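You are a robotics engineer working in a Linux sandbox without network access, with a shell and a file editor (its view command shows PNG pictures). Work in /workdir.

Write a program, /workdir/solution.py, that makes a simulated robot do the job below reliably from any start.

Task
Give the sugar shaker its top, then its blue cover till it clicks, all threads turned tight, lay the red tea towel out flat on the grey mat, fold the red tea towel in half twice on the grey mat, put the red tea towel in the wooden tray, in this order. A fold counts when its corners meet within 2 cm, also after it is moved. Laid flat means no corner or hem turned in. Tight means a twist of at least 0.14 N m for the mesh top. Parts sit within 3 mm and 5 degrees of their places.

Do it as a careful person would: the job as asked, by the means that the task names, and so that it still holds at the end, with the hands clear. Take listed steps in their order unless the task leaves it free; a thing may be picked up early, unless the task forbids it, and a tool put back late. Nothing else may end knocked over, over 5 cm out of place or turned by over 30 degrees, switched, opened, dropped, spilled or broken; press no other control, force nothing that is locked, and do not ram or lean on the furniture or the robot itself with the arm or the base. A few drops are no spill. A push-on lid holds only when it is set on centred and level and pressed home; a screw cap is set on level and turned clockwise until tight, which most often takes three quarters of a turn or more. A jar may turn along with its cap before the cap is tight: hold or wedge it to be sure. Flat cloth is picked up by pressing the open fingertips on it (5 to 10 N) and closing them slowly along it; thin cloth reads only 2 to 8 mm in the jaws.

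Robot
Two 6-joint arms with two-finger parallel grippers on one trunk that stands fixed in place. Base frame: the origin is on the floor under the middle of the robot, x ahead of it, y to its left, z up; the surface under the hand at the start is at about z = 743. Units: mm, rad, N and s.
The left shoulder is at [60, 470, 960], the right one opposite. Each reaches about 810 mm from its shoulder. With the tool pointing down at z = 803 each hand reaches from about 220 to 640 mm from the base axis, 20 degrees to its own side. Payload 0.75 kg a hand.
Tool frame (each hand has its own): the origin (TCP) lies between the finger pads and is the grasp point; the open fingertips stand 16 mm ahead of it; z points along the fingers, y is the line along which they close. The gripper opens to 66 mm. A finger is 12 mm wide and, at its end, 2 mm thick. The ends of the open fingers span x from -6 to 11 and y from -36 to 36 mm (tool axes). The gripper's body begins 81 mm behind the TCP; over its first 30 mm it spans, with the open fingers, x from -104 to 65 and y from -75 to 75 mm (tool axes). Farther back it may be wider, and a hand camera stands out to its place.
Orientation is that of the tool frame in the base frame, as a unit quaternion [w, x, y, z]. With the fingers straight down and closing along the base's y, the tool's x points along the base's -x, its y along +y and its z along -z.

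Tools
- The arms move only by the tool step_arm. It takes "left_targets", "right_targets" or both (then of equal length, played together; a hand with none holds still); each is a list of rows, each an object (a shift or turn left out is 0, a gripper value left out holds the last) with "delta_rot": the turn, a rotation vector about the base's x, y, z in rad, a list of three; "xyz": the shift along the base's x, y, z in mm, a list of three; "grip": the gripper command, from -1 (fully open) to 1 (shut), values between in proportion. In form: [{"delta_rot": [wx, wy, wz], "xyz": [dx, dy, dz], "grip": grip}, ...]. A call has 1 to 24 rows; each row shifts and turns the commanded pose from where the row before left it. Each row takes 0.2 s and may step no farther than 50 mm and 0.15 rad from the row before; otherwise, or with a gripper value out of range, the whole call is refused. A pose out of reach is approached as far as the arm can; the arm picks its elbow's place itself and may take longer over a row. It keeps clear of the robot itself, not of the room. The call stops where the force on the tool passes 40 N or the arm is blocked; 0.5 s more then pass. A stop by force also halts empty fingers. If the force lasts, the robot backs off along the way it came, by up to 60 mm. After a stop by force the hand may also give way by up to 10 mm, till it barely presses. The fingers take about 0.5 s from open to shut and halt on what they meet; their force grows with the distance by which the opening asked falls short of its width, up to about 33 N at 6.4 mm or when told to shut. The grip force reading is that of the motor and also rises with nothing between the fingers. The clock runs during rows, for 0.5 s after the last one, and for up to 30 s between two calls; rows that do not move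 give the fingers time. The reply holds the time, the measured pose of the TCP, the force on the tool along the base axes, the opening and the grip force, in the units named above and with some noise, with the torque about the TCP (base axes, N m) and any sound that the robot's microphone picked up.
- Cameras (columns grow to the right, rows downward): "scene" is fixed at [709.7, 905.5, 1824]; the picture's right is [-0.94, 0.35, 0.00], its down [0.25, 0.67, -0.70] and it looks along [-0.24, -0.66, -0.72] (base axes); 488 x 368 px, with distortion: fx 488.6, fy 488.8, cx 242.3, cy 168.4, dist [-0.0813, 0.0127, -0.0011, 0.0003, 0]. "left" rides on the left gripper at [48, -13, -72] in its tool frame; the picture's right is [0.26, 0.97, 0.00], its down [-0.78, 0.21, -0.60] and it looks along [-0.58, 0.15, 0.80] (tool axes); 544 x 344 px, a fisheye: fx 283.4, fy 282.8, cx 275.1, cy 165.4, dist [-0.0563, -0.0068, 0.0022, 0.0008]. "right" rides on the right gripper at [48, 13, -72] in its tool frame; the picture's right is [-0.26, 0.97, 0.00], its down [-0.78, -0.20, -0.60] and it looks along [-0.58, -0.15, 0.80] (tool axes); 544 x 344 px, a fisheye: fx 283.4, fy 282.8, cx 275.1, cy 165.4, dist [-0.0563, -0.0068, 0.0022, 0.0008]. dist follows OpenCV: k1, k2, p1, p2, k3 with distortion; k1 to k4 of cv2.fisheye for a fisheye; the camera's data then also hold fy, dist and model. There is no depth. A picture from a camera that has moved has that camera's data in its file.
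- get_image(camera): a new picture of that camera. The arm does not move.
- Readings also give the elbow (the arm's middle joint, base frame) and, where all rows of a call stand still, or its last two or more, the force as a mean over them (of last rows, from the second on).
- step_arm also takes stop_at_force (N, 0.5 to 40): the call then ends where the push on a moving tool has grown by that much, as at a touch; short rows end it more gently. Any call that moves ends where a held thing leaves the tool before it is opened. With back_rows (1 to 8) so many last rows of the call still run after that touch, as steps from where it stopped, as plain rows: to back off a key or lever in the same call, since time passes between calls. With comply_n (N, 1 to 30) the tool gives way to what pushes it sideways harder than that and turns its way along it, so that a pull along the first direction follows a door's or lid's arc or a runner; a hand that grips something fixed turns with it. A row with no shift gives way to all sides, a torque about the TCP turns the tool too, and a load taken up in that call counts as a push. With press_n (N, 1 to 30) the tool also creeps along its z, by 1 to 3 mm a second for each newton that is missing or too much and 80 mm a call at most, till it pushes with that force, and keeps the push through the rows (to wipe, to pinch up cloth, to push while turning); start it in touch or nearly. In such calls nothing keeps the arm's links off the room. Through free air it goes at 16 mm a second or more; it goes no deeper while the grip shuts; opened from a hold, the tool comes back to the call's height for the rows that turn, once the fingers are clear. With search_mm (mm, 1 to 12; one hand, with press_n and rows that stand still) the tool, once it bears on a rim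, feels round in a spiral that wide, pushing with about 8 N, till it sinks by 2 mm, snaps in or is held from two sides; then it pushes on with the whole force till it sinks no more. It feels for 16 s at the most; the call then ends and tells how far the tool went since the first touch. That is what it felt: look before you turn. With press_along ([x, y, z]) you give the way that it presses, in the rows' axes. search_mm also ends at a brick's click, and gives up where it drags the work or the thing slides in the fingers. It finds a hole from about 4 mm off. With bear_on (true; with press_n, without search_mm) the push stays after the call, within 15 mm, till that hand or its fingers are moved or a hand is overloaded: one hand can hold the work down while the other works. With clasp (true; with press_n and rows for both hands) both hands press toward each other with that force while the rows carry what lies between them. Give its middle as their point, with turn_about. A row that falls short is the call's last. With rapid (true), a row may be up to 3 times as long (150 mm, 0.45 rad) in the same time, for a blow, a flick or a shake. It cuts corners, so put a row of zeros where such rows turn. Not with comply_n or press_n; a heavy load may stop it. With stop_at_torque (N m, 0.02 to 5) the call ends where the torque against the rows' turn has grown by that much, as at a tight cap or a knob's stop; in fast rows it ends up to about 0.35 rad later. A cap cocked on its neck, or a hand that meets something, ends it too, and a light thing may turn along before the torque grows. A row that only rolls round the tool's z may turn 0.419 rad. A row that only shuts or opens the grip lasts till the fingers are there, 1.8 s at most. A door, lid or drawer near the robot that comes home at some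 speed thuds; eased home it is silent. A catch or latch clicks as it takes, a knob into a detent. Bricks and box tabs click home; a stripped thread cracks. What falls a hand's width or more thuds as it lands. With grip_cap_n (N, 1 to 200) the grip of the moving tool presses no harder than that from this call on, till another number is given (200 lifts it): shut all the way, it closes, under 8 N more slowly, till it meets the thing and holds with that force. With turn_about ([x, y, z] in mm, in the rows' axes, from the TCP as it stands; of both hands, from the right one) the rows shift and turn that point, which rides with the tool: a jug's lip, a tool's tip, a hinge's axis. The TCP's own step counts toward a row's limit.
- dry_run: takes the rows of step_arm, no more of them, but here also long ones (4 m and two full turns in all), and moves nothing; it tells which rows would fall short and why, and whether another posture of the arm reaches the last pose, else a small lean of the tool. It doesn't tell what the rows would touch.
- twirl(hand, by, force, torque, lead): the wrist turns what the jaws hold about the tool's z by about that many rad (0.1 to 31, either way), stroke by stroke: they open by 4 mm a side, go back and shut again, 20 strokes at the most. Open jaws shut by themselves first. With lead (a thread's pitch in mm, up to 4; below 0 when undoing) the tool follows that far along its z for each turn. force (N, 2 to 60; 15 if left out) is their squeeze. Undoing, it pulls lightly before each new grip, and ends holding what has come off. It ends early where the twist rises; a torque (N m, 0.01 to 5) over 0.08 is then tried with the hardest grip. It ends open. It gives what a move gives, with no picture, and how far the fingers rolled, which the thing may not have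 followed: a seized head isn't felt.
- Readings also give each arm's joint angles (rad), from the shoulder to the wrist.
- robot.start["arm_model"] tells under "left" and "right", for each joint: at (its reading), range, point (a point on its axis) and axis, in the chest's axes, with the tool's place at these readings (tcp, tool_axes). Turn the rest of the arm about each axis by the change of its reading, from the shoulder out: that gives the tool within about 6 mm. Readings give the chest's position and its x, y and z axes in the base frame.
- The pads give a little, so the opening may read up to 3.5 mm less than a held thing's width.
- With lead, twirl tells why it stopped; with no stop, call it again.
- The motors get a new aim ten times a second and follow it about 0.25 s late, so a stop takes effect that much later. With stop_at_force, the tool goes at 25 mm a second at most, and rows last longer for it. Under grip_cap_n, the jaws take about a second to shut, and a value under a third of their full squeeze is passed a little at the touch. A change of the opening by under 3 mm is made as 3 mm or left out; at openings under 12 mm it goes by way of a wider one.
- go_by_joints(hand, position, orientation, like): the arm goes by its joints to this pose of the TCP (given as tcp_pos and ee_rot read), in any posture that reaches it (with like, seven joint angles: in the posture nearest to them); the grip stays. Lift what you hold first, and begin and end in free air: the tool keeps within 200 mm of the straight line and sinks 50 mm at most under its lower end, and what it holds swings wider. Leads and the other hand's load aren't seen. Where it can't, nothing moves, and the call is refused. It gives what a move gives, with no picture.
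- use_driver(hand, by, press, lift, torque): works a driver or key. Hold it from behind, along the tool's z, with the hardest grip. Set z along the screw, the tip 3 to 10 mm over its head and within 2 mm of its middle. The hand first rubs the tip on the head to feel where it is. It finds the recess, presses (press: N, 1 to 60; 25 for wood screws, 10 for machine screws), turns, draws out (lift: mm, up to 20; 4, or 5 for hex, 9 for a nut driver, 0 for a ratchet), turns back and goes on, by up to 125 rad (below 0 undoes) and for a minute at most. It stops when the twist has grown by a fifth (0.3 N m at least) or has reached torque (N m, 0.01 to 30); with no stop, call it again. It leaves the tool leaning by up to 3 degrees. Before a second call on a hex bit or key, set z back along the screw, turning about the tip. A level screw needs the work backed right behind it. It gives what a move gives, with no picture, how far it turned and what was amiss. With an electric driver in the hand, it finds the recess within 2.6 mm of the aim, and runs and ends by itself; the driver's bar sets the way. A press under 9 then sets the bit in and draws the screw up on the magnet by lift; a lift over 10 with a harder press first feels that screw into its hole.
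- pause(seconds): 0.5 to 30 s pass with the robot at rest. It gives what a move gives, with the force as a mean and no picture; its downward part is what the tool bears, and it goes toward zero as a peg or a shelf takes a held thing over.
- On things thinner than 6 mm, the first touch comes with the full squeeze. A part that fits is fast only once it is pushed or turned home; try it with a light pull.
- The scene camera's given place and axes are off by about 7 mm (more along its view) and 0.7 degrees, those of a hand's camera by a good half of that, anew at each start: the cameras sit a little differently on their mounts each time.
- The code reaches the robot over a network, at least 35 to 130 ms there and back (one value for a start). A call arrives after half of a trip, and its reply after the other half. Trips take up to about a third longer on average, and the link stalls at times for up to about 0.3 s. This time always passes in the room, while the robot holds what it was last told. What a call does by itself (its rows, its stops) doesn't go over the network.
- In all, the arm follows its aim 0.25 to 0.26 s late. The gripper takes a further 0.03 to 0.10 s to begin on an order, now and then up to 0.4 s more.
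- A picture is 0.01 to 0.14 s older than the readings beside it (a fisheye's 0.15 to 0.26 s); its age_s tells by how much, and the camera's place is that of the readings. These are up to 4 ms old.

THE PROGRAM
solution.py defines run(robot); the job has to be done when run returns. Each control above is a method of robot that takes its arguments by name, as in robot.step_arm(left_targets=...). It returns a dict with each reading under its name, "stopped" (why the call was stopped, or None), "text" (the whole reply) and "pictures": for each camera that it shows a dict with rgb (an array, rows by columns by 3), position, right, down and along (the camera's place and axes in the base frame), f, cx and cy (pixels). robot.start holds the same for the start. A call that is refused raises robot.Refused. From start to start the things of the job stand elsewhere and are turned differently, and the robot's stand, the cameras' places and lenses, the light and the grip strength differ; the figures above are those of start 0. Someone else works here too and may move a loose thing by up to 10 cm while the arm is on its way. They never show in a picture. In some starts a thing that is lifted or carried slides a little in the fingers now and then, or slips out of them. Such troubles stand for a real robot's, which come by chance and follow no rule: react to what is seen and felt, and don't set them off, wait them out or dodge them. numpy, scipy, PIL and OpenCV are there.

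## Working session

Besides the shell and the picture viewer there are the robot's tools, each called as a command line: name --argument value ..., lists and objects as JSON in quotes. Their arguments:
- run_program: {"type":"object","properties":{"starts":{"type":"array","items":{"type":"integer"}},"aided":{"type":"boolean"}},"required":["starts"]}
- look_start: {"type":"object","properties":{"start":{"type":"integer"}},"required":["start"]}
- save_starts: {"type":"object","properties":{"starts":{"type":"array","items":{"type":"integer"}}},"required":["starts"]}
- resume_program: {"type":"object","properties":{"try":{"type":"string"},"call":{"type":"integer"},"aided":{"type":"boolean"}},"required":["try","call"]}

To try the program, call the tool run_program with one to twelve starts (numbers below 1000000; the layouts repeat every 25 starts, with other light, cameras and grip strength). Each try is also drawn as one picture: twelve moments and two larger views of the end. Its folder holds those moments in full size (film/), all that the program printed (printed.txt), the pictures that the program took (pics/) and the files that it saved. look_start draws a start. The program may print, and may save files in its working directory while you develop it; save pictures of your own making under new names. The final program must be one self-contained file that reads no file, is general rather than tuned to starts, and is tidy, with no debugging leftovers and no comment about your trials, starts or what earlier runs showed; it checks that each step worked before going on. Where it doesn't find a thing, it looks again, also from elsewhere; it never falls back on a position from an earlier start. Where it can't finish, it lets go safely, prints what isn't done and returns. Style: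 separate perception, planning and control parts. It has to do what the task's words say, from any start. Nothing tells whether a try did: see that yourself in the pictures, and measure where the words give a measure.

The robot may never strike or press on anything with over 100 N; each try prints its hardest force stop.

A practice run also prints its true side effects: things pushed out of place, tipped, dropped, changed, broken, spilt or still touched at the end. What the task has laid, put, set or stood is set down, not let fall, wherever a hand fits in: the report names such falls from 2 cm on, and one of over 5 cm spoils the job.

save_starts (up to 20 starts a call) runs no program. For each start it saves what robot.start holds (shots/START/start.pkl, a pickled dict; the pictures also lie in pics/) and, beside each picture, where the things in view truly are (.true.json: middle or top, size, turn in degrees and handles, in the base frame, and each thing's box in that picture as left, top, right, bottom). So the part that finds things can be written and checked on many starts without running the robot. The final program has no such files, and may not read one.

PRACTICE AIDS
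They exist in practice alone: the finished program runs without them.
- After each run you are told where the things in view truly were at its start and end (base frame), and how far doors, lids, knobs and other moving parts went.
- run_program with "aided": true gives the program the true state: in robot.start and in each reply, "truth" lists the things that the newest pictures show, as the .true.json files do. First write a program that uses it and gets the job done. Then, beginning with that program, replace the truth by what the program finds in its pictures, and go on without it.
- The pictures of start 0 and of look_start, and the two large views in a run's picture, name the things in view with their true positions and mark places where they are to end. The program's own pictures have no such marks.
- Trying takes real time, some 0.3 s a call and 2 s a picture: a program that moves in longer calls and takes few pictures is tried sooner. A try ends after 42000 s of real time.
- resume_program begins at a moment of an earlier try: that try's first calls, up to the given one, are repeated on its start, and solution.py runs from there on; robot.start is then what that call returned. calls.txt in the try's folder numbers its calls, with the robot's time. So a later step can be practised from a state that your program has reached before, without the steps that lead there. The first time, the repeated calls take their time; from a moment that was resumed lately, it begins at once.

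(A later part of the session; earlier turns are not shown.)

run_program --starts '[3,4,5,6,12,13]' --aided true

```text
start 3: the program ran to its end; ended at 383 s after 376 calls; force stops 0; side effects: none; picture: runs/005_start3/film.png
truly, at the start (base frame, mm): shaker can middle [628.0, -389.0, 781.0], turned -90.0 degrees; mesh top middle [660.0, -480.0, 750.0], turned -121.0 degrees; blue cover middle [703.0, 241.0, 746.0], turned -70.0 degrees; red tea towel middle [428.0, 341.0, 762.0], its own corners [[390.0, 315.0, 742.0], [424.0, 227.0, 741.0], [496.0, 242.0, 770.0], [512.0, 443.0, 741.0]], 26% lying open; grey mat top [443.0, -60.0, 743.0], turned -90.0 degrees; linen tray top [422.0, -446.0, 745.0], turned -89.0 degrees; tea towel middle [68.0, 948.0, 913.0], its own corners [[-46.0, 781.0, 911.0], [-41.0, 783.0, 913.0], [-42.0, 790.0, 914.0], [-42.0, 794.0, 916.0]], 26% lying open; wooden tray middle [422.0, -446.0, 752.0], turned -89.0 degrees
truly, at the end (base frame, mm): shaker can middle [628.0, -389.0, 781.0], turned -90.0 degrees; mesh top middle [660.0, -480.0, 750.0], turned -121.0 degrees; blue cover middle [703.0, 241.0, 746.0], turned -70.0 degrees; red tea towel middle [428.0, 341.0, 762.0], its own corners [[390.0, 315.0, 742.0], [424.0, 227.0, 741.0], [496.0, 242.0, 770.0], [512.0, 443.0, 741.0]], 26% lying open; grey mat top [443.0, -60.0, 743.0], turned -90.0 degrees; linen tray top [422.0, -446.0, 745.0], turned -89.0 degrees; wooden tray middle [422.0, -446.0, 752.0], turned -89.0 degrees
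rerr [0.87 0.   0.19] q [0.826, 0.691, 0.0, 1.117, -0.01, 1.346, 0.033] F [-5.6, 6.0, -1.2] [-0.16, -0.11, -0.03]
step2 1 t 28.6 perr [-1.2  4.  -6.7] rerr [0.87 0.   0.19] q [0.826, 0.691, 0.0, 1.108, -0.01, 1.354, 0.033] F [-5.1, 7.0, -1.1] [-0.17, -0.14, -0.05]
step2 1 t 29.3 perr [-1.1  3.9 -8.2] rerr [ 0.98 -0.04  0.19] q [0.826, 0.691, 0.0, 1.103, -0.01, 1.361, 0.033] F [-5.5, 5.7, -2.0] [-0.16, -0.13, -0.04]
step2 -1 t 30.2 perr [-1.1  3.9 -5.1] rerr [ 0.98 -0.04  0.3 ] q [0.826, 0.691, 0.0, 1.103, -0.01, 1.361, 0.033] F [-3.0, 3.4, 0.4] [0.08, 0.07, -0.02]
step2 -1 t 30.9 perr [-0.9  3.7 -2.1] rerr [ 0.98 -0.04  0.3 ] q [0.826, 0.691, 0.0, 1.103, -0.01, 1.36, 0.033] F [-4.5, 5.1, -0.6] [0.16, 0.13, -0.01]
step2 -1 t 31.7 perr [0.4 2.4 0.8] rerr [ 0.48 -0.33  0.3 ] q [0.826, 0.691, 0.0, 1.103, -0.01, 1.351, 0.033] F [0.8, -1.2, 2.1] [0.18, 0.09, -0.04]
step2 -1 t 32.4 perr [0.3 2.6 0.8] rerr [ 0.29 -0.49  0.19] q [0.826, 0.691, 0.0, 1.112, -0.01, 1.337, 0.033] F [2.1, -2.7, 2.0] [0.16, 0.13, 0.01]
step2 -1 t 33.2 perr [0.3 2.4 1.8] rerr [ 0.24 -0.6   0.19] q [0.826, 0.691, 0.0, 1.119, -0.01, 1.328, 0.033] F [2.1, -2.0, 3.1] [0.19, 0.09, -0.02]
wait t 34.2 perr [0.3 2.4 1.8] rerr [ 0.24 -0.6   0.19] q [0.826, 0.691, 0.0, 1.119, -0.01, 1.328, 0.033] F [1.6, -0.8, 3.3] [0.17, 0.12, -0.01]
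dz 60 t 36.0 perr [ -1.9   4.5 -25. ] rerr [2.24 1.17 0.3 ] q [0.827, 0.691, 0.0, 1.007, -0.01, 1.485, 0.033] F [-0.4, 0.3, -3.6] [-0.15, -0.18, -0.02]
wait t 37.0 perr [ -1.9   4.5 -24.8] rerr [2.24 1.17 0.3 ] q [0.827, 0.691, 0.0, 1.007, -0.01, 1.487, 0.033] F [0.0, 0.5, -3.7] [-0.16, -0.14, -0.02]
dz -60 t 38.9 perr [0.2 2.  1.6] rerr [ 0.24 -0.6   0.19] q [0.827, 0.693, 0.0, 1.119, -0.01, 1.326, 0.033] F [2.0, -1.9, 3.0] [0.15, 0.15, 0.0]
wait t 39.9 perr [-0.1  2.1  0.8] rerr [ 0.24 -0.6   0.19] q [0.827, 0.693, 0.0, 1.121, -0.01, 1.325, 0.033] F [1.3, -2.1, 2.3] [0.13, 0.15, -0.03]
dz 60 t 41.7 perr [ -2.1   4.1 -25.1] rerr [2.24 1.17 0.3 ] q [0.827, 0.693, 0.0, 1.005, -0.01, 1.487, 0.033] F [-0.9, -0.1, -4.6] [-0.13, -0.17, 0.01]
wait t 42.7 perr [ -2.    4.1 -24.9] rerr [2.24 1.17 0.3 ] q [0.827, 0.693, 0.0, 1.004, -0.01, 1.489, 0.033] F [-0.9, 0.4, -4.5] [-0.12, -0.16, 0.01]
dz -60 t 44.8 perr [0.5 1.8 2.7] rerr [ 0.24 -0.6   0.3 ] q [0.827, 0.693, 0.0, 1.114, -0.01, 1.332, 0.033] F [1.9, -2.1, 3.1] [0.17, 0.12, -0.03]
wait t 45.8 perr [0.  2.  1.9] rerr [ 0.24 -0.6   0.3 ] q [0.827, 0.693, 0.0, 1.117, -0.01, 1.33, 0.033] F [1.6, -2.3, 2.2] [0.2, 0.1, -0.02]

start 4: the program ran to its end; ended at 400 s after 376 calls; force stops 0; side effects: none; picture: runs/005_start4/film.png
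truly, at the start (base frame, mm): shaker can middle [657.0, -384.0, 781.0], turned -100.0 degrees; mesh top middle [618.0, -460.0, 750.0], turned -96.0 degrees; blue cover middle [580.0, 264.0, 746.0], turned -94.0 degrees; red tea towel middle [428.0, 341.0, 762.0], its own corners [[390.0, 315.0, 742.0], [424.0, 227.0, 741.0], [496.0, 242.0, 770.0], [512.0, 443.0, 741.0]], 26% lying open; grey mat top [443.0, -60.0, 743.0], turned -90.0 degrees; linen tray top [414.0, -473.0, 745.0], turned -92.0 degrees; wooden tray middle [414.0, -473.0, 752.0], turned -92.0 degrees
truly, at the end (base frame, mm): shaker can middle [657.0, -384.0, 781.0], turned -100.0 degrees; mesh top middle [618.0, -460.0, 750.0], turned -96.0 degrees; blue cover middle [580.0, 264.0, 746.0], turned -94.0 degrees; red tea towel middle [428.0, 341.0, 762.0], its own corners [[390.0, 315.0, 742.0], [424.0, 227.0, 741.0], [496.0, 242.0, 770.0], [512.0, 443.0, 741.0]], 26% lying open; grey mat top [443.0, -60.0, 743.0], turned -90.0 degrees; linen tray top [414.0, -473.0, 745.0], turned -92.0 degrees; tea towel middle [68.0, 948.0, 913.0], its own corners [[-46.0, 781.0, 911.0], [-41.0, 783.0, 913.0], [-42.0, 790.0, 914.0], [-42.0, 794.0, 916.0]], 26% lying open; wooden tray middle [414.0, -473.0, 752.0], turned -92.0 degrees
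17, 0.684, 0.0, 1.122, 0.019, 1.349, 0.01] F [-5.4, 6.8, -2.3] [-0.13, -0.09, -0.03]
step2 1 t 31.9 perr [-3.1  4.7 -4.4] rerr [-0.08  1.28  0.04] q [0.817, 0.684, 0.0, 1.114, 0.019, 1.358, 0.012] F [-5.1, 6.3, -1.8] [-0.14, -0.1, 0.01]
step2 1 t 32.7 perr [-3.8  5.2 -6.6] rerr [0.11 1.45 0.04] q [0.817, 0.684, 0.0, 1.112, 0.019, 1.367, 0.012] F [-3.4, 5.1, -1.8] [-0.15, -0.08, 0.0]
step2 -1 t 33.5 perr [-4.1  4.9 -3.6] rerr [ 0.11  1.44 -0.06] q [0.819, 0.684, 0.0, 1.112, 0.019, 1.367, 0.012] F [-0.7, 1.2, 0.0] [0.13, 0.14, -0.02]
step2 -1 t 34.3 perr [-2.9  3.5 -0.8] rerr [-0.28  1.11 -0.06] q [0.819, 0.684, 0.0, 1.112, 0.019, 1.358, 0.012] F [0.3, 0.6, 1.3] [0.11, 0.12, -0.02]
step2 -1 t 35.1 perr [-1.9  2.6  1.9] rerr [-0.52  0.84  0.04] q [0.819, 0.684, 0.0, 1.112, 0.019, 1.349, 0.012] F [2.5, -3.0, 2.5] [0.09, 0.15, 0.01]
step2 -1 t 35.8 perr [-1.9  2.7  3.7] rerr [-0.67  0.78  0.04] q [0.819, 0.684, 0.0, 1.117, 0.019, 1.342, 0.012] F [1.9, -1.8, 2.2] [0.07, 0.15, -0.03]
step2 -1 t 36.6 perr [-1.6  2.5  5.2] rerr [-0.76  0.57  0.04] q [0.819, 0.684, 0.0, 1.122, 0.019, 1.335, 0.012] F [1.9, -0.8, 2.6] [0.11, 0.14, 0.04]
wait t 37.7 perr [-1.6  2.5  5.2] rerr [-0.76  0.57  0.04] q [0.819, 0.684, 0.0, 1.122, 0.019, 1.333, 0.012] F [1.9, -1.2, 3.0] [0.09, 0.15, -0.01]
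dz 60 t 39.5 perr [ -3.9   4.6 -19.8] rerr [ 1.18  2.49 -0.06] q [0.819, 0.684, 0.0, 1.005, 0.017, 1.497, 0.016] F [-0.6, 1.3, -4.2] [-0.17, -0.09, -0.01]
wait t 40.6 perr [ -3.9   4.6 -19.4] rerr [ 1.13  2.38 -0.06] q [0.819, 0.684, 0.0, 1.004, 0.017, 1.499, 0.016] F [-0.8, 1.1, -4.2] [-0.15, -0.05, 0.01]
dz -60 t 42.4 perr [-2.   2.2  5.4] rerr [-0.71  0.67  0.15] q [0.819, 0.684, 0.0, 1.122, 0.017, 1.335, 0.016] F [2.1, -2.5, 3.4] [0.09, 0.14, 0.02]
wait t 43.5 perr [-2.   2.2  5.3] rerr [-0.86  0.61  0.15] q [0.819, 0.684, 0.0, 1.122, 0.017, 1.335, 0.016] F [2.6, -2.2, 2.0] [0.08, 0.14, -0.05]
dz 60 t 45.3 perr [ -3.7   4.5 -20.4] rerr [ 1.13  2.38 -0.06] q [0.819, 0.684, 0.0, 1.007, 0.017, 1.496, 0.016] F [-0.5, -0.3, -4.3] [-0.15, -0.11, -0.03]
wait t 46.3 perr [ -3.7   4.5 -19.5] rerr [ 1.13  2.38 -0.06] q [0.819, 0.684, 0.0, 1.005, 0.017, 1.497, 0.016] F [-0.5, 0.7, -5.0] [-0.15, -0.05, 0.04]
dz -60 t 48.1 perr [-1.9  2.8  4.7] rerr [-0.71  0.67  0.15] q [0.819, 0.684, 0.0, 1.124, 0.017, 1.333, 0.016] F [1.8, -1.7, 2.7] [0.09, 0.13, 0.01]
wait t 49.3 perr [-2.3  3.1  3.4] rerr [-0.71  0.67  0.15] q [0.819, 0.684, 0.0, 1.127, 0.017, 1.33, 0.016] F [2.7, -1.7, 2.3] [0.08, 0.15, 0.01]

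start 5: the program ran to its end; ended at 406 s after 376 calls; force stops 0; side effects: none; picture: runs/005_start5/film.png
truly, at the start (base frame, mm): shaker can middle [658.0, -365.0, 781.0], turned -97.0 degrees; mesh top middle [626.0, -483.0, 750.0], turned -113.0 degrees; blue cover middle [661.0, 194.0, 746.0], turned -85.0 degrees; red tea towel middle [428.0, 341.0, 762.0], its own corners [[390.0, 316.0, 742.0], [424.0, 228.0, 741.0], [496.0, 242.0, 770.0], [512.0, 443.0, 741.0]], 26% lying open; grey mat top [443.0, -60.0, 743.0], turned -90.0 degrees; linen tray top [414.0, -457.0, 745.0], turned -94.0 degrees; tea towel middle [68.0, 948.0, 913.0], its own corners [[-46.0, 781.0, 911.0], [-41.0, 783.0, 913.0], [-42.0, 790.0, 914.0], [-42.0, 794.0, 916.0]], 26% lying open; wooden tray middle [414.0, -457.0, 752.0], turned -94.0 degrees
truly, at the end (base frame, mm): shaker can middle [658.0, -365.0, 781.0], turned -97.0 degrees; mesh top middle [626.0, -483.0, 750.0], turned -113.0 degrees; blue cover middle [661.0, 194.0, 746.0], turned -85.0 degrees; red tea towel middle [428.0, 341.0, 762.0], its own corners [[390.0, 316.0, 742.0], [424.0, 228.0, 741.0], [496.0, 242.0, 770.0], [512.0, 443.0, 741.0]], 26% lying open; grey mat top [443.0, -60.0, 743.0], turned -90.0 degrees; linen tray top [414.0, -457.0, 745.0], turned -94.0 degrees; tea towel middle [68.0, 948.0, 913.0], its own corners [[-46.0, 781.0, 911.0], [-41.0, 783.0, 913.0], [-42.0, 790.0, 914.0], [-42.0, 794.0, 916.0]], 26% lying open; wooden tray middle [414.0, -457.0, 752.0], turned -94.0 degrees
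 rerr [ 0.87  0.   -0.06] q [0.826, 0.691, 0.0, 1.119, -0.01, 1.342, 0.026] F [-5.9, 7.0, -1.2] [-0.12, -0.1, 0.0]
step2 1 t 30.1 perr [-1.5  4.9 -8. ] rerr [ 0.92  0.11 -0.06] q [0.826, 0.691, 0.0, 1.114, -0.01, 1.351, 0.026] F [-5.0, 6.9, -1.7] [-0.14, -0.09, -0.03]
step2 1 t 30.9 perr [ -1.6   5.  -10. ] rerr [ 1.02  0.07 -0.06] q [0.826, 0.691, 0.0, 1.11, -0.01, 1.356, 0.026] F [-6.0, 6.5, -2.0] [-0.14, -0.05, 0.03]
step2 -1 t 31.7 perr [-1.4  4.7 -7. ] rerr [ 0.92  0.11 -0.06] q [0.826, 0.691, 0.0, 1.108, -0.01, 1.356, 0.026] F [-1.3, 3.0, 0.2] [0.13, 0.17, 0.0]
step2 -1 t 32.5 perr [-0.3  3.4 -3.9] rerr [ 0.53 -0.22 -0.06] q [0.826, 0.691, 0.0, 1.108, -0.01, 1.346, 0.026] F [3.1, -2.5, 1.5] [0.07, 0.09, 0.0]
step2 -1 t 33.3 perr [ 0.7  2.  -0.9] rerr [ 0.24 -0.6  -0.06] q [0.826, 0.691, 0.0, 1.108, -0.01, 1.34, 0.026] F [3.2, -2.3, 2.1] [0.07, 0.09, 0.01]
step2 -1 t 34.1 perr [1.1 1.8 1. ] rerr [ 0.2  -0.71 -0.06] q [0.826, 0.691, 0.0, 1.114, -0.01, 1.332, 0.026] F [2.4, -3.0, 2.3] [0.12, 0.12, -0.01]
step2 -1 t 35.0 perr [1.7 1.4 2.2] rerr [ 0.05 -0.77 -0.06] q [0.826, 0.695, 0.0, 1.114, -0.01, 1.325, 0.026] F [1.5, -1.9, 3.2] [0.07, 0.12, 0.0]
wait t 36.1 perr [1.7 1.4 2.2] rerr [ 0.05 -0.77 -0.06] q [0.826, 0.695, 0.0, 1.114, -0.01, 1.325, 0.026] F [1.1, -1.9, 3.3] [0.09, 0.12, -0.02]
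dz 60 t 37.9 perr [ -1.3   4.7 -24.2] rerr [2.24 1.17 0.04] q [0.826, 0.693, 0.0, 1.004, -0.01, 1.489, 0.026] F [-1.1, 0.7, -4.0] [-0.07, -0.1, 0.03]
wait t 39.0 perr [ -1.3   4.7 -23.9] rerr [2.24 1.17 0.04] q [0.826, 0.693, 0.0, 1.002, -0.01, 1.491, 0.026] F [-1.9, 1.6, -3.6] [-0.13, -0.1, 0.0]
dz -60 t 40.8 perr [1.3 1.9 1.9] rerr [ 0.24 -0.6  -0.06] q [0.826, 0.695, 0.0, 1.115, -0.01, 1.326, 0.026] F [2.7, -2.1, 2.0] [0.09, 0.13, 0.01]
wait t 41.9 perr [1.4 1.8 1.7] rerr [ 0.09 -0.66 -0.06] q [0.826, 0.695, 0.0, 1.115, -0.01, 1.326, 0.026] F [3.0, -2.6, 2.2] [0.09, 0.16, -0.02]
dz 60 t 43.7 perr [ -2.2   4.6 -25.5] rerr [ 2.28  1.27 -0.06] q [0.827, 0.691, 0.0, 1.011, -0.01, 1.485, 0.026] F [-1.5, 1.1, -2.8] [-0.09, -0.06, 0.0]
wait t 44.8 perr [ -2.1   4.6 -24.3] rerr [ 2.28  1.27 -0.06] q [0.827, 0.691, 0.0, 1.005, -0.01, 1.489, 0.026] F [-2.1, 1.3, -3.9] [-0.16, -0.12, -0.03]
dz -60 t 46.6 perr [0.6 1.2 2.3] rerr [ 0.2  -0.71 -0.17] q [0.827, 0.693, 0.0, 1.117, -0.01, 1.326, 0.026] F [2.4, -2.9, 3.5] [0.1, 0.07, 0.0]
wait t 47.7 perr [0.6 1.2 2.2] rerr [ 0.2  -0.71 -0.17] q [0.827, 0.693, 0.0, 1.117, -0.01, 1.326, 0.026] F [2.6, -3.0, 3.3] [0.07, 0.14, -0.02]

start 6: the program ran to its end; ended at 407 s after 376 calls; force stops 0; side effects: none; picture: runs/005_start6/film.png
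truly, at the start (base frame, mm): shaker can middle [650.0, -357.0, 781.0], turned -68.0 degrees; mesh top middle [637.0, -458.0, 750.0], turned -71.0 degrees; blue cover middle [563.0, 267.0, 746.0], turned -122.0 degrees; red tea towel middle [428.0, 341.0, 762.0], its own corners [[390.0, 315.0, 742.0], [424.0, 227.0, 741.0], [496.0, 242.0, 770.0], [512.0, 443.0, 741.0]], 26% lying open; grey mat top [443.0, -60.0, 743.0], turned -90.0 degrees; linen tray top [409.0, -456.0, 745.0], turned -93.0 degrees; wooden tray middle [409.0, -456.0, 752.0], turned -93.0 degrees
truly, at the end (base frame, mm): shaker can middle [650.0, -357.0, 781.0], turned -68.0 degrees; mesh top middle [637.0, -458.0, 750.0], turned -71.0 degrees; blue cover middle [563.0, 267.0, 746.0], turned -122.0 degrees; red tea towel middle [428.0, 341.0, 762.0], its own corners [[390.0, 315.0, 742.0], [424.0, 227.0, 741.0], [496.0, 242.0, 770.0], [512.0, 443.0, 741.0]], 26% lying open; grey mat top [443.0, -60.0, 743.0], turned -90.0 degrees; linen tray top [409.0, -456.0, 745.0], turned -93.0 degrees; wooden tray middle [409.0, -456.0, 752.0], turned -93.0 degrees
0.17] q [0.819, 0.688, 0.0, 1.122, 0.017, 1.347, 0.01] F [-3.7, 5.3, -0.2] [-0.11, -0.1, -0.02]
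step2 1 t 32.5 perr [-3.9  4.1 -6.7] rerr [ 0.02  1.23 -0.17] q [0.819, 0.688, 0.0, 1.115, 0.017, 1.354, 0.01] F [-2.7, 3.9, -1.8] [-0.12, -0.08, 0.0]
step2 1 t 33.3 perr [-3.3  3.7 -6.4] rerr [ 0.02  1.23 -0.21] q [0.819, 0.688, 0.0, 1.103, 0.017, 1.367, 0.01] F [-5.0, 4.8, -1.8] [-0.15, -0.07, 0.03]
step2 -1 t 34.1 perr [-3.2  3.7 -3.3] rerr [ 0.02  1.23 -0.21] q [0.819, 0.688, 0.0, 1.103, 0.017, 1.367, 0.01] F [-0.8, 0.6, -0.1] [0.06, 0.09, 0.0]
step2 -1 t 34.9 perr [-2.3  2.8 -0.2] rerr [-0.17  1.07 -0.21] q [0.819, 0.688, 0.0, 1.103, 0.017, 1.361, 0.01] F [-0.3, 0.8, 0.9] [0.11, 0.13, 0.03]
step2 -1 t 35.7 perr [-1.1  1.9  2.4] rerr [-0.56  0.73 -0.21] q [0.819, 0.688, 0.0, 1.105, 0.017, 1.353, 0.01] F [1.8, -1.3, 2.9] [0.05, 0.14, -0.02]
step2 -1 t 36.5 perr [-1.3  1.6  3. ] rerr [-0.61  0.63 -0.21] q [0.819, 0.688, 0.0, 1.112, 0.017, 1.342, 0.01] F [1.0, -1.4, 1.3] [0.06, 0.15, 0.03]
step2 -1 t 37.3 perr [-1.1  1.6  4.4] rerr [-0.75  0.57 -0.17] q [0.819, 0.688, 0.0, 1.117, 0.017, 1.335, 0.01] F [0.7, -1.3, 2.5] [0.07, 0.16, 0.03]
wait t 38.4 perr [-1.1  1.6  4.4] rerr [-0.75  0.57 -0.17] q [0.819, 0.688, 0.0, 1.117, 0.017, 1.335, 0.01] F [1.0, -1.1, 1.7] [0.05, 0.13, -0.04]
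dz 60 t 40.4 perr [ -3.3   3.6 -20.2] rerr [ 1.09  2.28 -0.21] q [0.819, 0.686, 0.0, 1.002, 0.016, 1.496, 0.012] F [-0.7, 0.3, -3.7] [-0.12, -0.06, -0.01]
wait t 41.5 perr [ -3.4   3.4 -19.1] rerr [ 1.09  2.28 -0.21] q [0.819, 0.686, 0.0, 0.997, 0.016, 1.499, 0.012] F [3.3, -3.1, -1.6] [-0.01, 0.03, -0.01]
dz -60 t 43.3 perr [-1.9  2.1  3.7] rerr [-0.61  0.63 -0.21] q [0.819, 0.688, 0.0, 1.121, 0.016, 1.335, 0.012] F [0.6, -0.6, 3.2] [0.07, 0.1, 0.03]
wait t 44.4 perr [-1.8  2.   3.6] rerr [-0.61  0.63 -0.21] q [0.819, 0.688, 0.0, 1.121, 0.016, 1.333, 0.012] F [0.7, -1.7, 2.0] [0.09, 0.12, -0.03]
dz 60 t 46.2 perr [ -3.3   3.5 -19.6] rerr [ 1.09  2.28 -0.21] q [0.819, 0.686, 0.0, 0.998, 0.016, 1.499, 0.012] F [0.2, 1.2, -2.9] [-0.12, -0.08, 0.04]
wait t 47.3 perr [ -3.3   3.5 -19.6] rerr [ 1.09  2.28 -0.21] q [0.82, 0.686, 0.0, 0.998, 0.016, 1.499, 0.012] F [1.0, -1.0, -2.2] [-0.15, -0.03, 0.0]
dz -60 t 49.1 perr [-2.   2.3  2.6] rerr [-0.56  0.73 -0.17] q [0.819, 0.688, 0.0, 1.124, 0.016, 1.332, 0.012] F [1.4, -1.1, 2.5] [0.08, 0.13, 0.0]
wait t 50.2 perr [-2.   2.3  2.5] rerr [-0.56  0.73 -0.06] q [0.819, 0.688, 0.0, 1.124, 0.016, 1.33, 0.012] F [2.1, -0.9, 2.6] [0.13, 0.15, -0.02]

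start 12: the program ran to its end; ended at 404 s after 376 calls; force stops 0; side effects: none; picture: runs/005_start12/film.png
truly, at the start (base frame, mm): shaker can middle [699.0, -238.0, 781.0], turned -120.0 degrees; mesh top middle [630.0, -412.0, 750.0], turned -67.0 degrees; blue cover middle [736.0, 317.0, 746.0], turned -56.0 degrees; red tea towel middle [428.0, 441.0, 762.0], its own corners [[390.0, 415.0, 742.0], [424.0, 327.0, 741.0], [496.0, 342.0, 770.0], [512.0, 543.0, 741.0]], 26% lying open; grey mat top [443.0, 40.0, 743.0], turned -90.0 degrees; linen tray top [407.0, -376.0, 745.0], turned -85.0 degrees; tea towel middle [68.0, 1048.0, 913.0], its own corners [[-46.0, 881.0, 911.0], [-41.0, 883.0, 913.0], [-42.0, 890.0, 914.0], [-42.0, 894.0, 916.0]], 26% lying open; wooden tray middle [407.0, -376.0, 752.0], turned -85.0 degrees
truly, at the end (base frame, mm): shaker can middle [699.0, -238.0, 781.0], turned -120.0 degrees; mesh top middle [630.0, -412.0, 750.0], turned -67.0 degrees; blue cover middle [736.0, 317.0, 746.0], turned -56.0 degrees; red tea towel middle [428.0, 441.0, 762.0], its own corners [[390.0, 415.0, 742.0], [424.0, 327.0, 741.0], [496.0, 342.0, 770.0], [512.0, 543.0, 741.0]], 26% lying open; grey mat top [443.0, 40.0, 743.0], turned -90.0 degrees; linen tray top [407.0, -376.0, 745.0], turned -85.0 degrees; tea towel middle [68.0, 1048.0, 913.0], its own corners [[-46.0, 881.0, 911.0], [-41.0, 883.0, 913.0], [-42.0, 890.0, 914.0], [-42.0, 894.0, 916.0]], 26% lying open; wooden tray middle [407.0, -376.0, 752.0], turned -85.0 degrees
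827, 0.693, 0.0, 1.121, -0.017, 1.342, 0.033] F [-5.1, 5.5, -1.6] [-0.12, -0.16, -0.02]
step2 1 t 29.9 perr [-1.7  4.6 -8.7] rerr [ 1.3  -0.17  0.15] q [0.827, 0.693, 0.0, 1.112, -0.017, 1.351, 0.033] F [-4.6, 6.0, -2.5] [-0.1, -0.12, -0.01]
step2 1 t 30.6 perr [ -2.3   4.7 -10.6] rerr [ 1.49 -0.01  0.15] q [0.829, 0.693, 0.0, 1.107, -0.017, 1.361, 0.033] F [-4.6, 5.8, -2.2] [-0.11, -0.15, -0.04]
step2 -1 t 31.5 perr [-2.3  4.7 -7.5] rerr [ 1.49 -0.01  0.15] q [0.829, 0.693, 0.0, 1.107, -0.017, 1.361, 0.033] F [-0.4, 1.7, -0.4] [0.15, 0.08, -0.02]
step2 -1 t 32.3 perr [-1.   3.5 -4.5] rerr [ 1.1  -0.34  0.15] q [0.829, 0.693, 0.0, 1.107, -0.017, 1.353, 0.033] F [1.3, -0.9, 0.4] [0.16, 0.1, 0.03]
step2 -1 t 33.1 perr [-0.3  2.9 -2.5] rerr [ 0.91 -0.51  0.15] q [0.829, 0.693, 0.0, 1.11, -0.017, 1.344, 0.033] F [2.1, -2.4, 0.6] [0.12, 0.08, 0.0]
step2 -1 t 33.9 perr [0.2 2.1 0.3] rerr [ 0.67 -0.78  0.04] q [0.829, 0.693, 0.0, 1.112, -0.017, 1.337, 0.033] F [1.7, -1.5, 2.4] [0.14, 0.08, 0.0]
step2 -1 t 34.7 perr [0.3 1.9 1.7] rerr [ 0.52 -0.84  0.15] q [0.829, 0.693, 0.0, 1.117, -0.017, 1.33, 0.033] F [2.0, -1.4, 2.0] [0.12, 0.13, -0.03]
wait t 35.8 perr [0.3 1.9 1.6] rerr [ 0.52 -0.84  0.15] q [0.829, 0.693, 0.0, 1.117, -0.017, 1.33, 0.033] F [0.8, -1.7, 2.3] [0.14, 0.09, -0.06]
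dz 60 t 37.6 perr [ -1.3   4.  -22.9] rerr [2.51 0.93 0.3 ] q [0.829, 0.693, 0.0, 0.998, -0.017, 1.492, 0.033] F [-0.7, 0.1, -3.5] [-0.08, -0.15, -0.03]
wait t 38.7 perr [ -1.3   4.  -22.6] rerr [2.51 0.93 0.3 ] q [0.829, 0.693, 0.0, 0.997, -0.017, 1.494, 0.033] F [-0.7, -0.1, -4.0] [-0.14, -0.13, -0.01]
dz -60 t 40.5 perr [-0.1  2.2  1.7] rerr [ 0.67 -0.78  0.19] q [0.829, 0.693, 0.0, 1.117, -0.017, 1.33, 0.033] F [2.9, -2.1, 3.2] [0.14, 0.12, -0.01]
wait t 41.6 perr [-0.1  2.3  0.6] rerr [ 0.56 -0.73  0.19] q [0.829, 0.693, 0.0, 1.121, -0.017, 1.326, 0.033] F [1.1, -1.1, 2.4] [0.15, 0.08, -0.03]
dz 60 t 43.4 perr [ -2.    4.6 -25. ] rerr [2.51 0.93 0.19] q [0.829, 0.693, 0.0, 1.005, -0.017, 1.489, 0.033] F [0.3, 1.4, -4.5] [-0.1, -0.16, 0.03]
wait t 44.5 perr [ -2.    4.6 -24.7] rerr [2.51 0.93 0.19] q [0.829, 0.693, 0.0, 1.004, -0.017, 1.491, 0.033] F [0.6, 1.3, -3.9] [-0.09, -0.12, 0.01]
dz -60 t 46.3 perr [-0.2  2.6  0.7] rerr [ 0.67 -0.78  0.15] q [0.829, 0.693, 0.0, 1.121, -0.017, 1.328, 0.033] F [2.0, -1.5, 2.2] [0.12, 0.12, -0.02]
wait t 47.4 perr [-0.2  2.6  0.5] rerr [ 0.67 -0.78  0.15] q [0.829, 0.693, 0.0, 1.121, -0.017, 1.326, 0.033] F [0.3, 0.4, 1.5] [0.1, 0.01, -0.01]

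start 13: the program ran to its end; ended at 387 s after 376 calls; force stops 0; side effects: none; picture: runs/005_start13/film.png
truly, at the start (base frame, mm): shaker can middle [654.0, -432.0, 781.0], turned -89.0 degrees; mesh top middle [772.0, -417.0, 750.0], turned -102.0 degrees; blue cover middle [660.0, 257.0, 746.0], turned -61.0 degrees; red tea towel middle [478.0, 291.0, 762.0], its own corners [[440.0, 265.0, 742.0], [474.0, 177.0, 741.0], [546.0, 192.0, 770.0], [562.0, 393.0, 741.0]], 26% lying open; grey mat top [493.0, -110.0, 743.0], turned -90.0 degrees; linen tray top [463.0, -532.0, 745.0], turned -91.0 degrees; wooden tray middle [463.0, -532.0, 752.0], turned -91.0 degrees
truly, at the end (base frame, mm): shaker can middle [654.0, -432.0, 781.0], turned -89.0 degrees; mesh top middle [772.0, -417.0, 750.0], turned -102.0 degrees; blue cover middle [660.0, 257.0, 746.0], turned -61.0 degrees; red tea towel middle [478.0, 291.0, 762.0], its own corners [[440.0, 265.0, 742.0], [474.0, 177.0, 741.0], [546.0, 192.0, 770.0], [562.0, 393.0, 741.0]], 26% lying open; grey mat top [493.0, -110.0, 743.0], turned -90.0 degrees; linen tray top [463.0, -532.0, 745.0], turned -91.0 degrees; tea towel middle [118.0, 898.0, 913.0], its own corners [[4.0, 731.0, 911.0], [9.0, 733.0, 913.0], [8.0, 740.0, 914.0], [8.0, 744.0, 916.0]], 26% lying open; wooden tray middle [463.0, -532.0, 752.0], turned -91.0 degrees
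4  1.31 -0.06] q [0.815, 0.686, 0.0, 1.107, 0.023, 1.36, 0.009] F [-5.9, 5.7, -0.6] [-0.16, -0.09, -0.01]
step2 1 t 31.0 perr [-1.2  3.  -0.3] rerr [-0.59  1.25 -0.06] q [0.815, 0.686, 0.0, 1.096, 0.023, 1.368, 0.009] F [-5.3, 5.4, -1.5] [-0.13, -0.17, 0.0]
step2 1 t 31.8 perr [-1.2  2.9 -1.3] rerr [-0.4   1.41 -0.06] q [0.815, 0.686, 0.0, 1.089, 0.023, 1.379, 0.009] F [-5.7, 6.4, -1.5] [-0.09, -0.11, -0.01]
step2 -1 t 32.5 perr [-1.2  3.   1.7] rerr [-0.4   1.41 -0.06] q [0.815, 0.686, 0.0, 1.089, 0.023, 1.379, 0.009] F [-0.7, 1.3, 0.1] [0.16, 0.13, -0.04]
step2 -1 t 33.3 perr [-0.6  1.9  4.8] rerr [-0.79  1.08 -0.06] q [0.815, 0.686, 0.0, 1.089, 0.023, 1.37, 0.009] F [1.7, -1.0, 2.4] [0.19, 0.14, -0.03]
step2 -1 t 34.0 perr [-0.3  1.7  6.2] rerr [-0.83  0.97 -0.06] q [0.815, 0.686, 0.0, 1.094, 0.023, 1.363, 0.009] F [2.7, -1.8, 1.8] [0.15, 0.13, -0.01]
step2 -1 t 34.8 perr [0.6 1.1 9.1] rerr [-1.03  0.81 -0.06] q [0.815, 0.686, 0.0, 1.094, 0.023, 1.356, 0.009] F [0.6, -0.8, 3.5] [0.16, 0.07, -0.01]
step2 -1 t 35.5 perr [0.7 0.7 8.7] rerr [-1.03  0.81 -0.06] q [0.815, 0.691, 0.0, 1.1, 0.023, 1.349, 0.009] F [2.0, -0.9, 2.5] [0.14, 0.12, -0.06]
wait t 36.6 perr [0.7 0.7 8.6] rerr [-1.03  0.81 -0.06] q [0.815, 0.691, 0.0, 1.1, 0.023, 1.349, 0.009] F [1.0, -0.9, 2.5] [0.14, 0.12, 0.0]
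dz 60 t 38.3 perr [ -1.3   2.6 -15.4] rerr [ 0.66  2.46 -0.06] q [0.815, 0.691, 0.0, 0.976, 0.023, 1.513, 0.012] F [-0.5, 0.4, -3.5] [-0.12, -0.1, 0.0]
wait t 39.4 perr [ -1.2   2.5 -14.9] rerr [ 0.66  2.46 -0.06] q [0.815, 0.691, 0.0, 0.974, 0.023, 1.515, 0.012] F [-0.4, 0.1, -3.7] [-0.12, -0.14, 0.02]
dz -60 t 41.1 perr [0.9 0.7 8.2] rerr [-1.03  0.81  0.3 ] q [0.815, 0.691, 0.0, 1.098, 0.023, 1.349, 0.012] F [1.7, -0.1, 3.0] [0.14, 0.11, 0.01]
wait t 42.2 perr [0.5 0.7 7.4] rerr [-1.03  0.81  0.15] q [0.815, 0.691, 0.0, 1.101, 0.023, 1.347, 0.012] F [2.6, -1.8, 2.9] [0.16, 0.09, 0.02]
dz 60 t 44.0 perr [ -2.4   2.8 -17.8] rerr [ 0.86  2.62 -0.06] q [0.817, 0.691, 0.0, 0.984, 0.023, 1.51, 0.012] F [0.3, 0.0, -3.3] [-0.11, -0.12, 0.0]
wait t 45.0 perr [ -2.3   2.7 -16.8] rerr [ 0.86  2.62 -0.06] q [0.817, 0.691, 0.0, 0.981, 0.023, 1.511, 0.012] F [0.4, 1.1, -2.9] [-0.18, -0.12, -0.03]
dz -60 t 46.8 perr [-0.5  0.8  7.4] rerr [-0.88  0.87  0.19] q [0.817, 0.691, 0.0, 1.103, 0.023, 1.347, 0.012] F [2.1, -2.0, 1.9] [0.16, 0.11, -0.02]
wait t 47.9 perr [-0.5  0.8  7.2] rerr [-0.88  0.87  0.19] q [0.817, 0.691, 0.0, 1.103, 0.023, 1.347, 0.012] F [1.8, -1.6, 2.6] [0.17, 0.13, 0.02]
```

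```bash
cd /workdir; ls -la --time-style=full-iso runs/005*/log.pkl; cut -c1-200 runs/005_start3/printed.txt
```

```text
-rw-r--r-- 1 agent agent 63983942 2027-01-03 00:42:44.500143996 +0000 runs/005_start12/log.pkl
-rw-r--r-- 1 agent agent 63983065 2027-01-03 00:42:23.388142986 +0000 runs/005_start13/log.pkl
-rw-r--r-- 1 agent agent 63942353 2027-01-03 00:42:28.116143212 +0000 runs/005_start3/log.pkl
-rw-r--r-- 1 agent agent 63984418 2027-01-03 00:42:50.520144283 +0000 runs/005_start4/log.pkl
-rw-r--r-- 1 agent agent 63986038 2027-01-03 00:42:54.372144467 +0000 runs/005_start5/log.pkl
-rw-r--r-- 1 agent agent 63937544 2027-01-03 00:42:52.528144379 +0000 runs/005_start6/log.pkl
arrive t 5.2 perr [-0.6  6.2 -1.5] rerr [ 0.44 -0.43  0.55] q [0.822, 0.686, 0.0, 1.143, -0.01, 1.314, 0.033] F [-7.0, 6.8, -0.6] [-0.12, -0.14, 0.01]
wait t 6.2 perr [-0.3  4.6 -2. ] rerr [ 0.44 -0.43  0.45] q [0.824, 0.691, 0.0, 1.134, -0.01, 1.318, 0.033] F [-6.6, 8.4, -0.5] [-0.15, -0.17, 0.04]
wait t 7.2 perr [-0.3  4.6 -1.9] rerr [ 0.44 -0.43  0.45] q [0.824, 0.691, 0.0, 1.134, -0.01, 1.318, 0.033] F [-6.6, 8.2, -1.3] [-0.14, -0.18, 0.03]
wait t 8.3 perr [-0.3  4.6 -1.9] rerr [ 0.44 -0.43  0.45] q [0.824, 0.691, 0.0, 1.134, -0.01, 1.318, 0.033] F [-7.4, 7.8, -1.1] [-0.13, -0.14, 0.01]
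step0 1 t 9.0 perr [-2.   3.3 -1.9] rerr [ 0.44 -0.43  0.3 ] q [0.824, 0.698, 0.0, 1.121, -0.01, 1.325, 0.031] F [-7.5, 7.5, -0.4] [-0.1, -0.14, 0.03]
step0 1 t 9.8 perr [-2.3  2.9 -1.6] rerr [ 0.44 -0.43  0.3 ] q [0.82, 0.707, 0.0, 1.105, -0.01, 1.332, 0.028] F [-7.7, 8.1, -0.1] [-0.14, -0.16, 0.07]
step0 1 t 10.6 perr [-2.6  2.4 -1.1] rerr [ 0.44 -0.43  0.3 ] q [0.819, 0.714, 0.0, 1.089, -0.01, 1.339, 0.024] F [-8.3, 7.6, -0.2] [-0.11, -0.15, -0.02]
step0 1 t 11.3 perr [-2.2  2.9 -0.8] rerr [ 0.44 -0.43  0.19] q [0.812, 0.723, 0.0, 1.073, -0.01, 1.347, 0.019] F [-8.2, 8.8, -1.0] [-0.16, -0.11, 0.02]
step0 1 t 12.1 perr [-2.3  2.8 -1.9] rerr [ 0.44 -0.43  0.3 ] q [0.808, 0.731, 0.0, 1.059, -0.01, 1.353, 0.016] F [-8.9, 8.4, -1.2] [-0.12, -0.14, 0.03]
step0 -1 t 12.9 perr [ 0.7  2.8 -1.9] rerr [ 0.44 -0.43  0.3 ] q [0.808, 0.731, 0.0, 1.058, -0.01, 1.353, 0.016] F [-0.5, -0.6, 1.3] [0.06, 0.04, 0.01]
step0 -1 t 13.6 perr [ 0.7  3.2 -5.2] rerr [ 0.83 -0.1   0.19] q [0.812, 0.731, 0.0, 1.07, -0.01, 1.349, 0.019] F [3.9, -3.5, 1.9] [0.19, 0.11, -0.02]
step0 -1 t 14.4 perr [ -0.3   4.3 -10.7] rerr [1.26 0.34 0.3 ] q [0.817, 0.731, 0.0, 1.089, -0.01, 1.34, 0.023] F [5.5, -6.1, 0.3] [0.17, 0.16, -0.02]
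step0 -1 t 15.1 perr [ -1.4   4.9 -15.2] rerr [1.65 0.67 0.19] q [0.82, 0.731, 0.0, 1.105, -0.01, 1.333, 0.028] F [7.0, -7.4, -0.6] [0.17, 0.11, 0.0]
step0 -1 t 15.9 perr [ -1.    5.5 -18.8] rerr [1.89 0.94 0.19] q [0.824, 0.731, 0.0, 1.117, -0.01, 1.328, 0.031] F [7.5, -8.4, -1.5] [0.18, 0.12, -0.01]
wait t 16.9 perr [ -1.    5.5 -18.8] rerr [1.89 0.94 0.19] q [0.824, 0.731, 0.0, 1.117, -0.01, 1.328, 0.031] F [8.5, -8.1, -0.8] [0.2, 0.13, 0.01]
step1 1 t 17.7 perr [ -2.4   4.1 -20.3] rerr [2.04 1.   0.3 ] q [0.824, 0.73, 0.0, 1.129, -0.01, 1.325, 0.031] F [8.8, -9.9, -0.9] [0.17, 0.15, 0.06]
step1 1 t 18.4 perr [ -3.4   3.7 -20.6] rerr [2.09 1.11 0.3 ] q [0.822, 0.719, 0.0, 1.147, -0.01, 1.316, 0.03] F [8.4, -9.7, -0.5] [0.13, 0.08, 0.01]
step1 1 t 19.2 perr [ -3.2   3.5 -20.5] rerr [2.04 1.   0.3 ] q [0.819, 0.71, 0.0, 1.161, -0.01, 1.309, 0.024] F [8.5, -9.5, -1.1] [0.18, 0.1, 0.04]
step1 1 t 19.9 perr [ -3.5   4.5 -21.2] rerr [2.04 1.   0.19] q [0.813, 0.7, 0.0, 1.185, -0.01, 1.297, 0.021] F [7.3, -9.5, -1.3] [0.12, 0.1, -0.02]
step1 1 t 20.7 perr [ -3.2   3.8 -19.7] rerr [2.04 1.   0.3 ] q [0.81, 0.691, 0.0, 1.194, -0.01, 1.295, 0.016] F [7.6, -9.4, -1.4] [0.18, 0.13, -0.02]
step1 -1 t 21.4 perr [ -3.2   7.  -19.7] rerr [2.04 1.   0.3 ] q [0.808, 0.691, 0.0, 1.196, -0.01, 1.293, 0.016] F [2.3, -2.8, -2.9] [0.04, 0.06, 0.02]
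step1 -1 t 22.2 perr [ -2.6   7.1 -16.7] rerr [1.7  0.78 0.3 ] q [0.812, 0.691, 0.0, 1.185, -0.01, 1.295, 0.019] F [-2.0, 2.3, -2.7] [-0.14, -0.19, -0.03]
step1 -1 t 23.0 perr [ -2.4   6.2 -12.7] rerr [1.31 0.44 0.19] q [0.817, 0.691, 0.0, 1.171, -0.01, 1.302, 0.023] F [-3.5, 4.0, -2.7] [-0.18, -0.13, 0.0]
step1 -1 t 23.7 perr [-1.4  6.1 -7.9] rerr [0.92 0.11 0.3 ] q [0.82, 0.691, 0.0, 1.154, -0.01, 1.311, 0.026] F [-5.3, 5.1, -1.3] [-0.13, -0.15, 0.02]
step1 -1 t 24.5 perr [-1.8  5.7 -4.8] rerr [ 0.68 -0.16  0.3 ] q [0.826, 0.691, 0.0, 1.141, -0.01, 1.316, 0.031] F [-6.1, 7.5, -1.5] [-0.14, -0.15, -0.06]
wait t 25.6 perr [-1.8  4.6 -3.6] rerr [ 0.63 -0.27  0.19] q [0.826, 0.691, 0.0, 1.138, -0.01, 1.318, 0.033] F [-6.9, 6.8, -1.3] [-0.15, -0.18, -0.05]
step2 1 t 26.3 perr [-0.8  4.2 -3.7] rerr [ 0.53 -0.22  0.19] q [0.826, 0.691, 0.0, 1.127, -0.01, 1.326, 0.033] F [-6.3, 7.7, -0.8] [-0.13, -0.15, -0.02]
step2 1 t 27.1 perr [-1.   3.8 -4.2] rerr [ 0.63 -0.27  0.19] q [0.826, 0.691, 0.0, 1.119, -0.01, 1.337, 0.033] F [-6.8, 7.2, -0.9] [-0.15, -0.18, 0.0]
step2 1 t 27.8 perr [-1.5  4.3 -6.1] rerr [0.87 0.   0.19] q [0.826, 0.691, 0.0, 1.117, -0.01, 1.346, 0.033] F [-5.6, 6.0, -1.2] [-0.16, -0.11, -0.03]
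step2 1 t 28.6 perr [-1.2  4.  -6.7] rerr [0.87 0.   0.19] q [0.826, 0.691, 0.0, 1.108, -0.01, 1.354, 0.033] F [-5.1, 7.0, -1.1] [-0.17, -0.14, -0.05]
step2 1 t 29.3 perr [-1.1  3.9 -8.2] rerr [ 0.98 -0.04  0.19] q [0.826, 0.691, 0.0, 1.103, -0.01, 1.361, 0.033] F [-5.5, 5.7, -2.0] [-0.16, -0.13, -0.04]
step2 -1 t 30.2 perr [-1.1  3.9 -5.1] rerr [ 0.98 -0.04  0.3 ] q [0.826, 0.691, 0.0, 1.103, -0.01, 1.361, 0.033] F [-3.0, 3.4, 0.4] [0.08, 0.07, -0.02]
step2 -1 t 30.9 perr [-0.9  3.7 -2.1] rerr [ 0.98 -0.04  0.3 ] q [0.826, 0.691, 0.0, 1.103, -0.01, 1.36, 0.033] F [-4.5, 5.1, -0.6] [0.16, 0.13, -0.01]
step2 -1 t 31.7 perr [0.4 2.4 0.8] rerr [ 0.48 -0.33  0.3 ] q [0.826, 0.691, 0.0, 1.103, -0.01, 1.351, 0.033] F [0.8, -1.2, 2.1] [0.18, 0.09, -0.04]
step2 -1 t 32.4 perr [0.3 2.6 0.8] rerr [ 0.29 -0.49  0.19] q [0.826, 0.691, 0.0, 1.112, -0.01, 1.337, 0.033] F [2.1, -2.7, 2.0] [0.16, 0.13, 0.01]
step2 -1 t 33.2 perr [0.3 2.4 1.8] rerr [ 0.24 -0.6   0.19] q [0.826, 0.691, 0.0, 1.119, -0.01, 1.328, 0.033] F [2.1, -2.0, 3.1] [0.19, 0.09, -0.02]
wait t 34.2 perr [0.3 2.4 1.8] rerr [ 0.24 -0.6   0.19] q [0.826, 0.691, 0.0, 1.119, -0.01, 1.328, 0.033] F [1.6, -0.8, 3.3] [0.17, 0.12, -0.01]
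dz 60 t 36.0 perr [ -1.9   4.5 -25. ] rerr [2.24 1.17 0.3 ] q [0.827, 0.691, 0.0, 1.007, -0.01, 1.485, 0.033] F [-0.4, 0.3, -3.6] [-0.15, -0.18, -0.02]
wait t 37.0 perr [ -1.9   4.5 -24.8] rerr [2.24 1.17 0.3 ] q [0.827, 0.691, 0.0, 1.007, -0.01, 1.487, 0.033] F [0.0, 0.5, -3.7] [-0.16, -0.14, -0.02]
dz -60 t 38.9 perr [0.2 2.  1.6] rerr [ 0.24 -0.6   0.19] q [0.827, 0.693, 0.0, 1.119, -0.01, 1.326, 0.033] F [2.0, -1.9, 3.0] [0.15, 0.15, 0.0]
wait t 39.9 perr [-0.1  2.1  0.8] rerr [ 0.24 -0.6   0.19] q [0.827, 0.693, 0.0, 1.121, -0.01, 1.325, 0.033] F [1.3, -2.1, 2.3] [0.13, 0.15, -0.03]
dz 60 t 41.7 perr [ -2.1   4.1 -25.1] rerr [2.24 1.17 0.3 ] q [0.827, 0.693, 0.0, 1.005, -0.01, 1.487, 0.033] F [-0.9, -0.1, -4.6] [-0.13, -0.17, 0.01]
wait t 42.7 perr [ -2.    4.1 -24.9] rerr [2.24 1.17 0.3 ] q [0.827, 0.693, 0.0, 1.004, -0.01, 1.489, 0.033] F [-0.9, 0.4, -4.5] [-0.12, -0.16, 0.01]
dz -60 t 44.8 perr [0.5 1.8 2.7] rerr [ 0.24 -0.6   0.3 ] q [0.827, 0.693, 0.0, 1.114, -0.01, 1.332, 0.033] F [1.9, -2.1, 3.1] [0.17, 0.12, -0.03]
wait t 45.8 perr [0.  2.  1.9] rerr [ 0.24 -0.6   0.3 ] q [0.827, 0.693, 0.0, 1.117, -0.01, 1.33, 0.033] F [1.6, -2.3, 2.2] [0.2, 0.1, -0.02]
```

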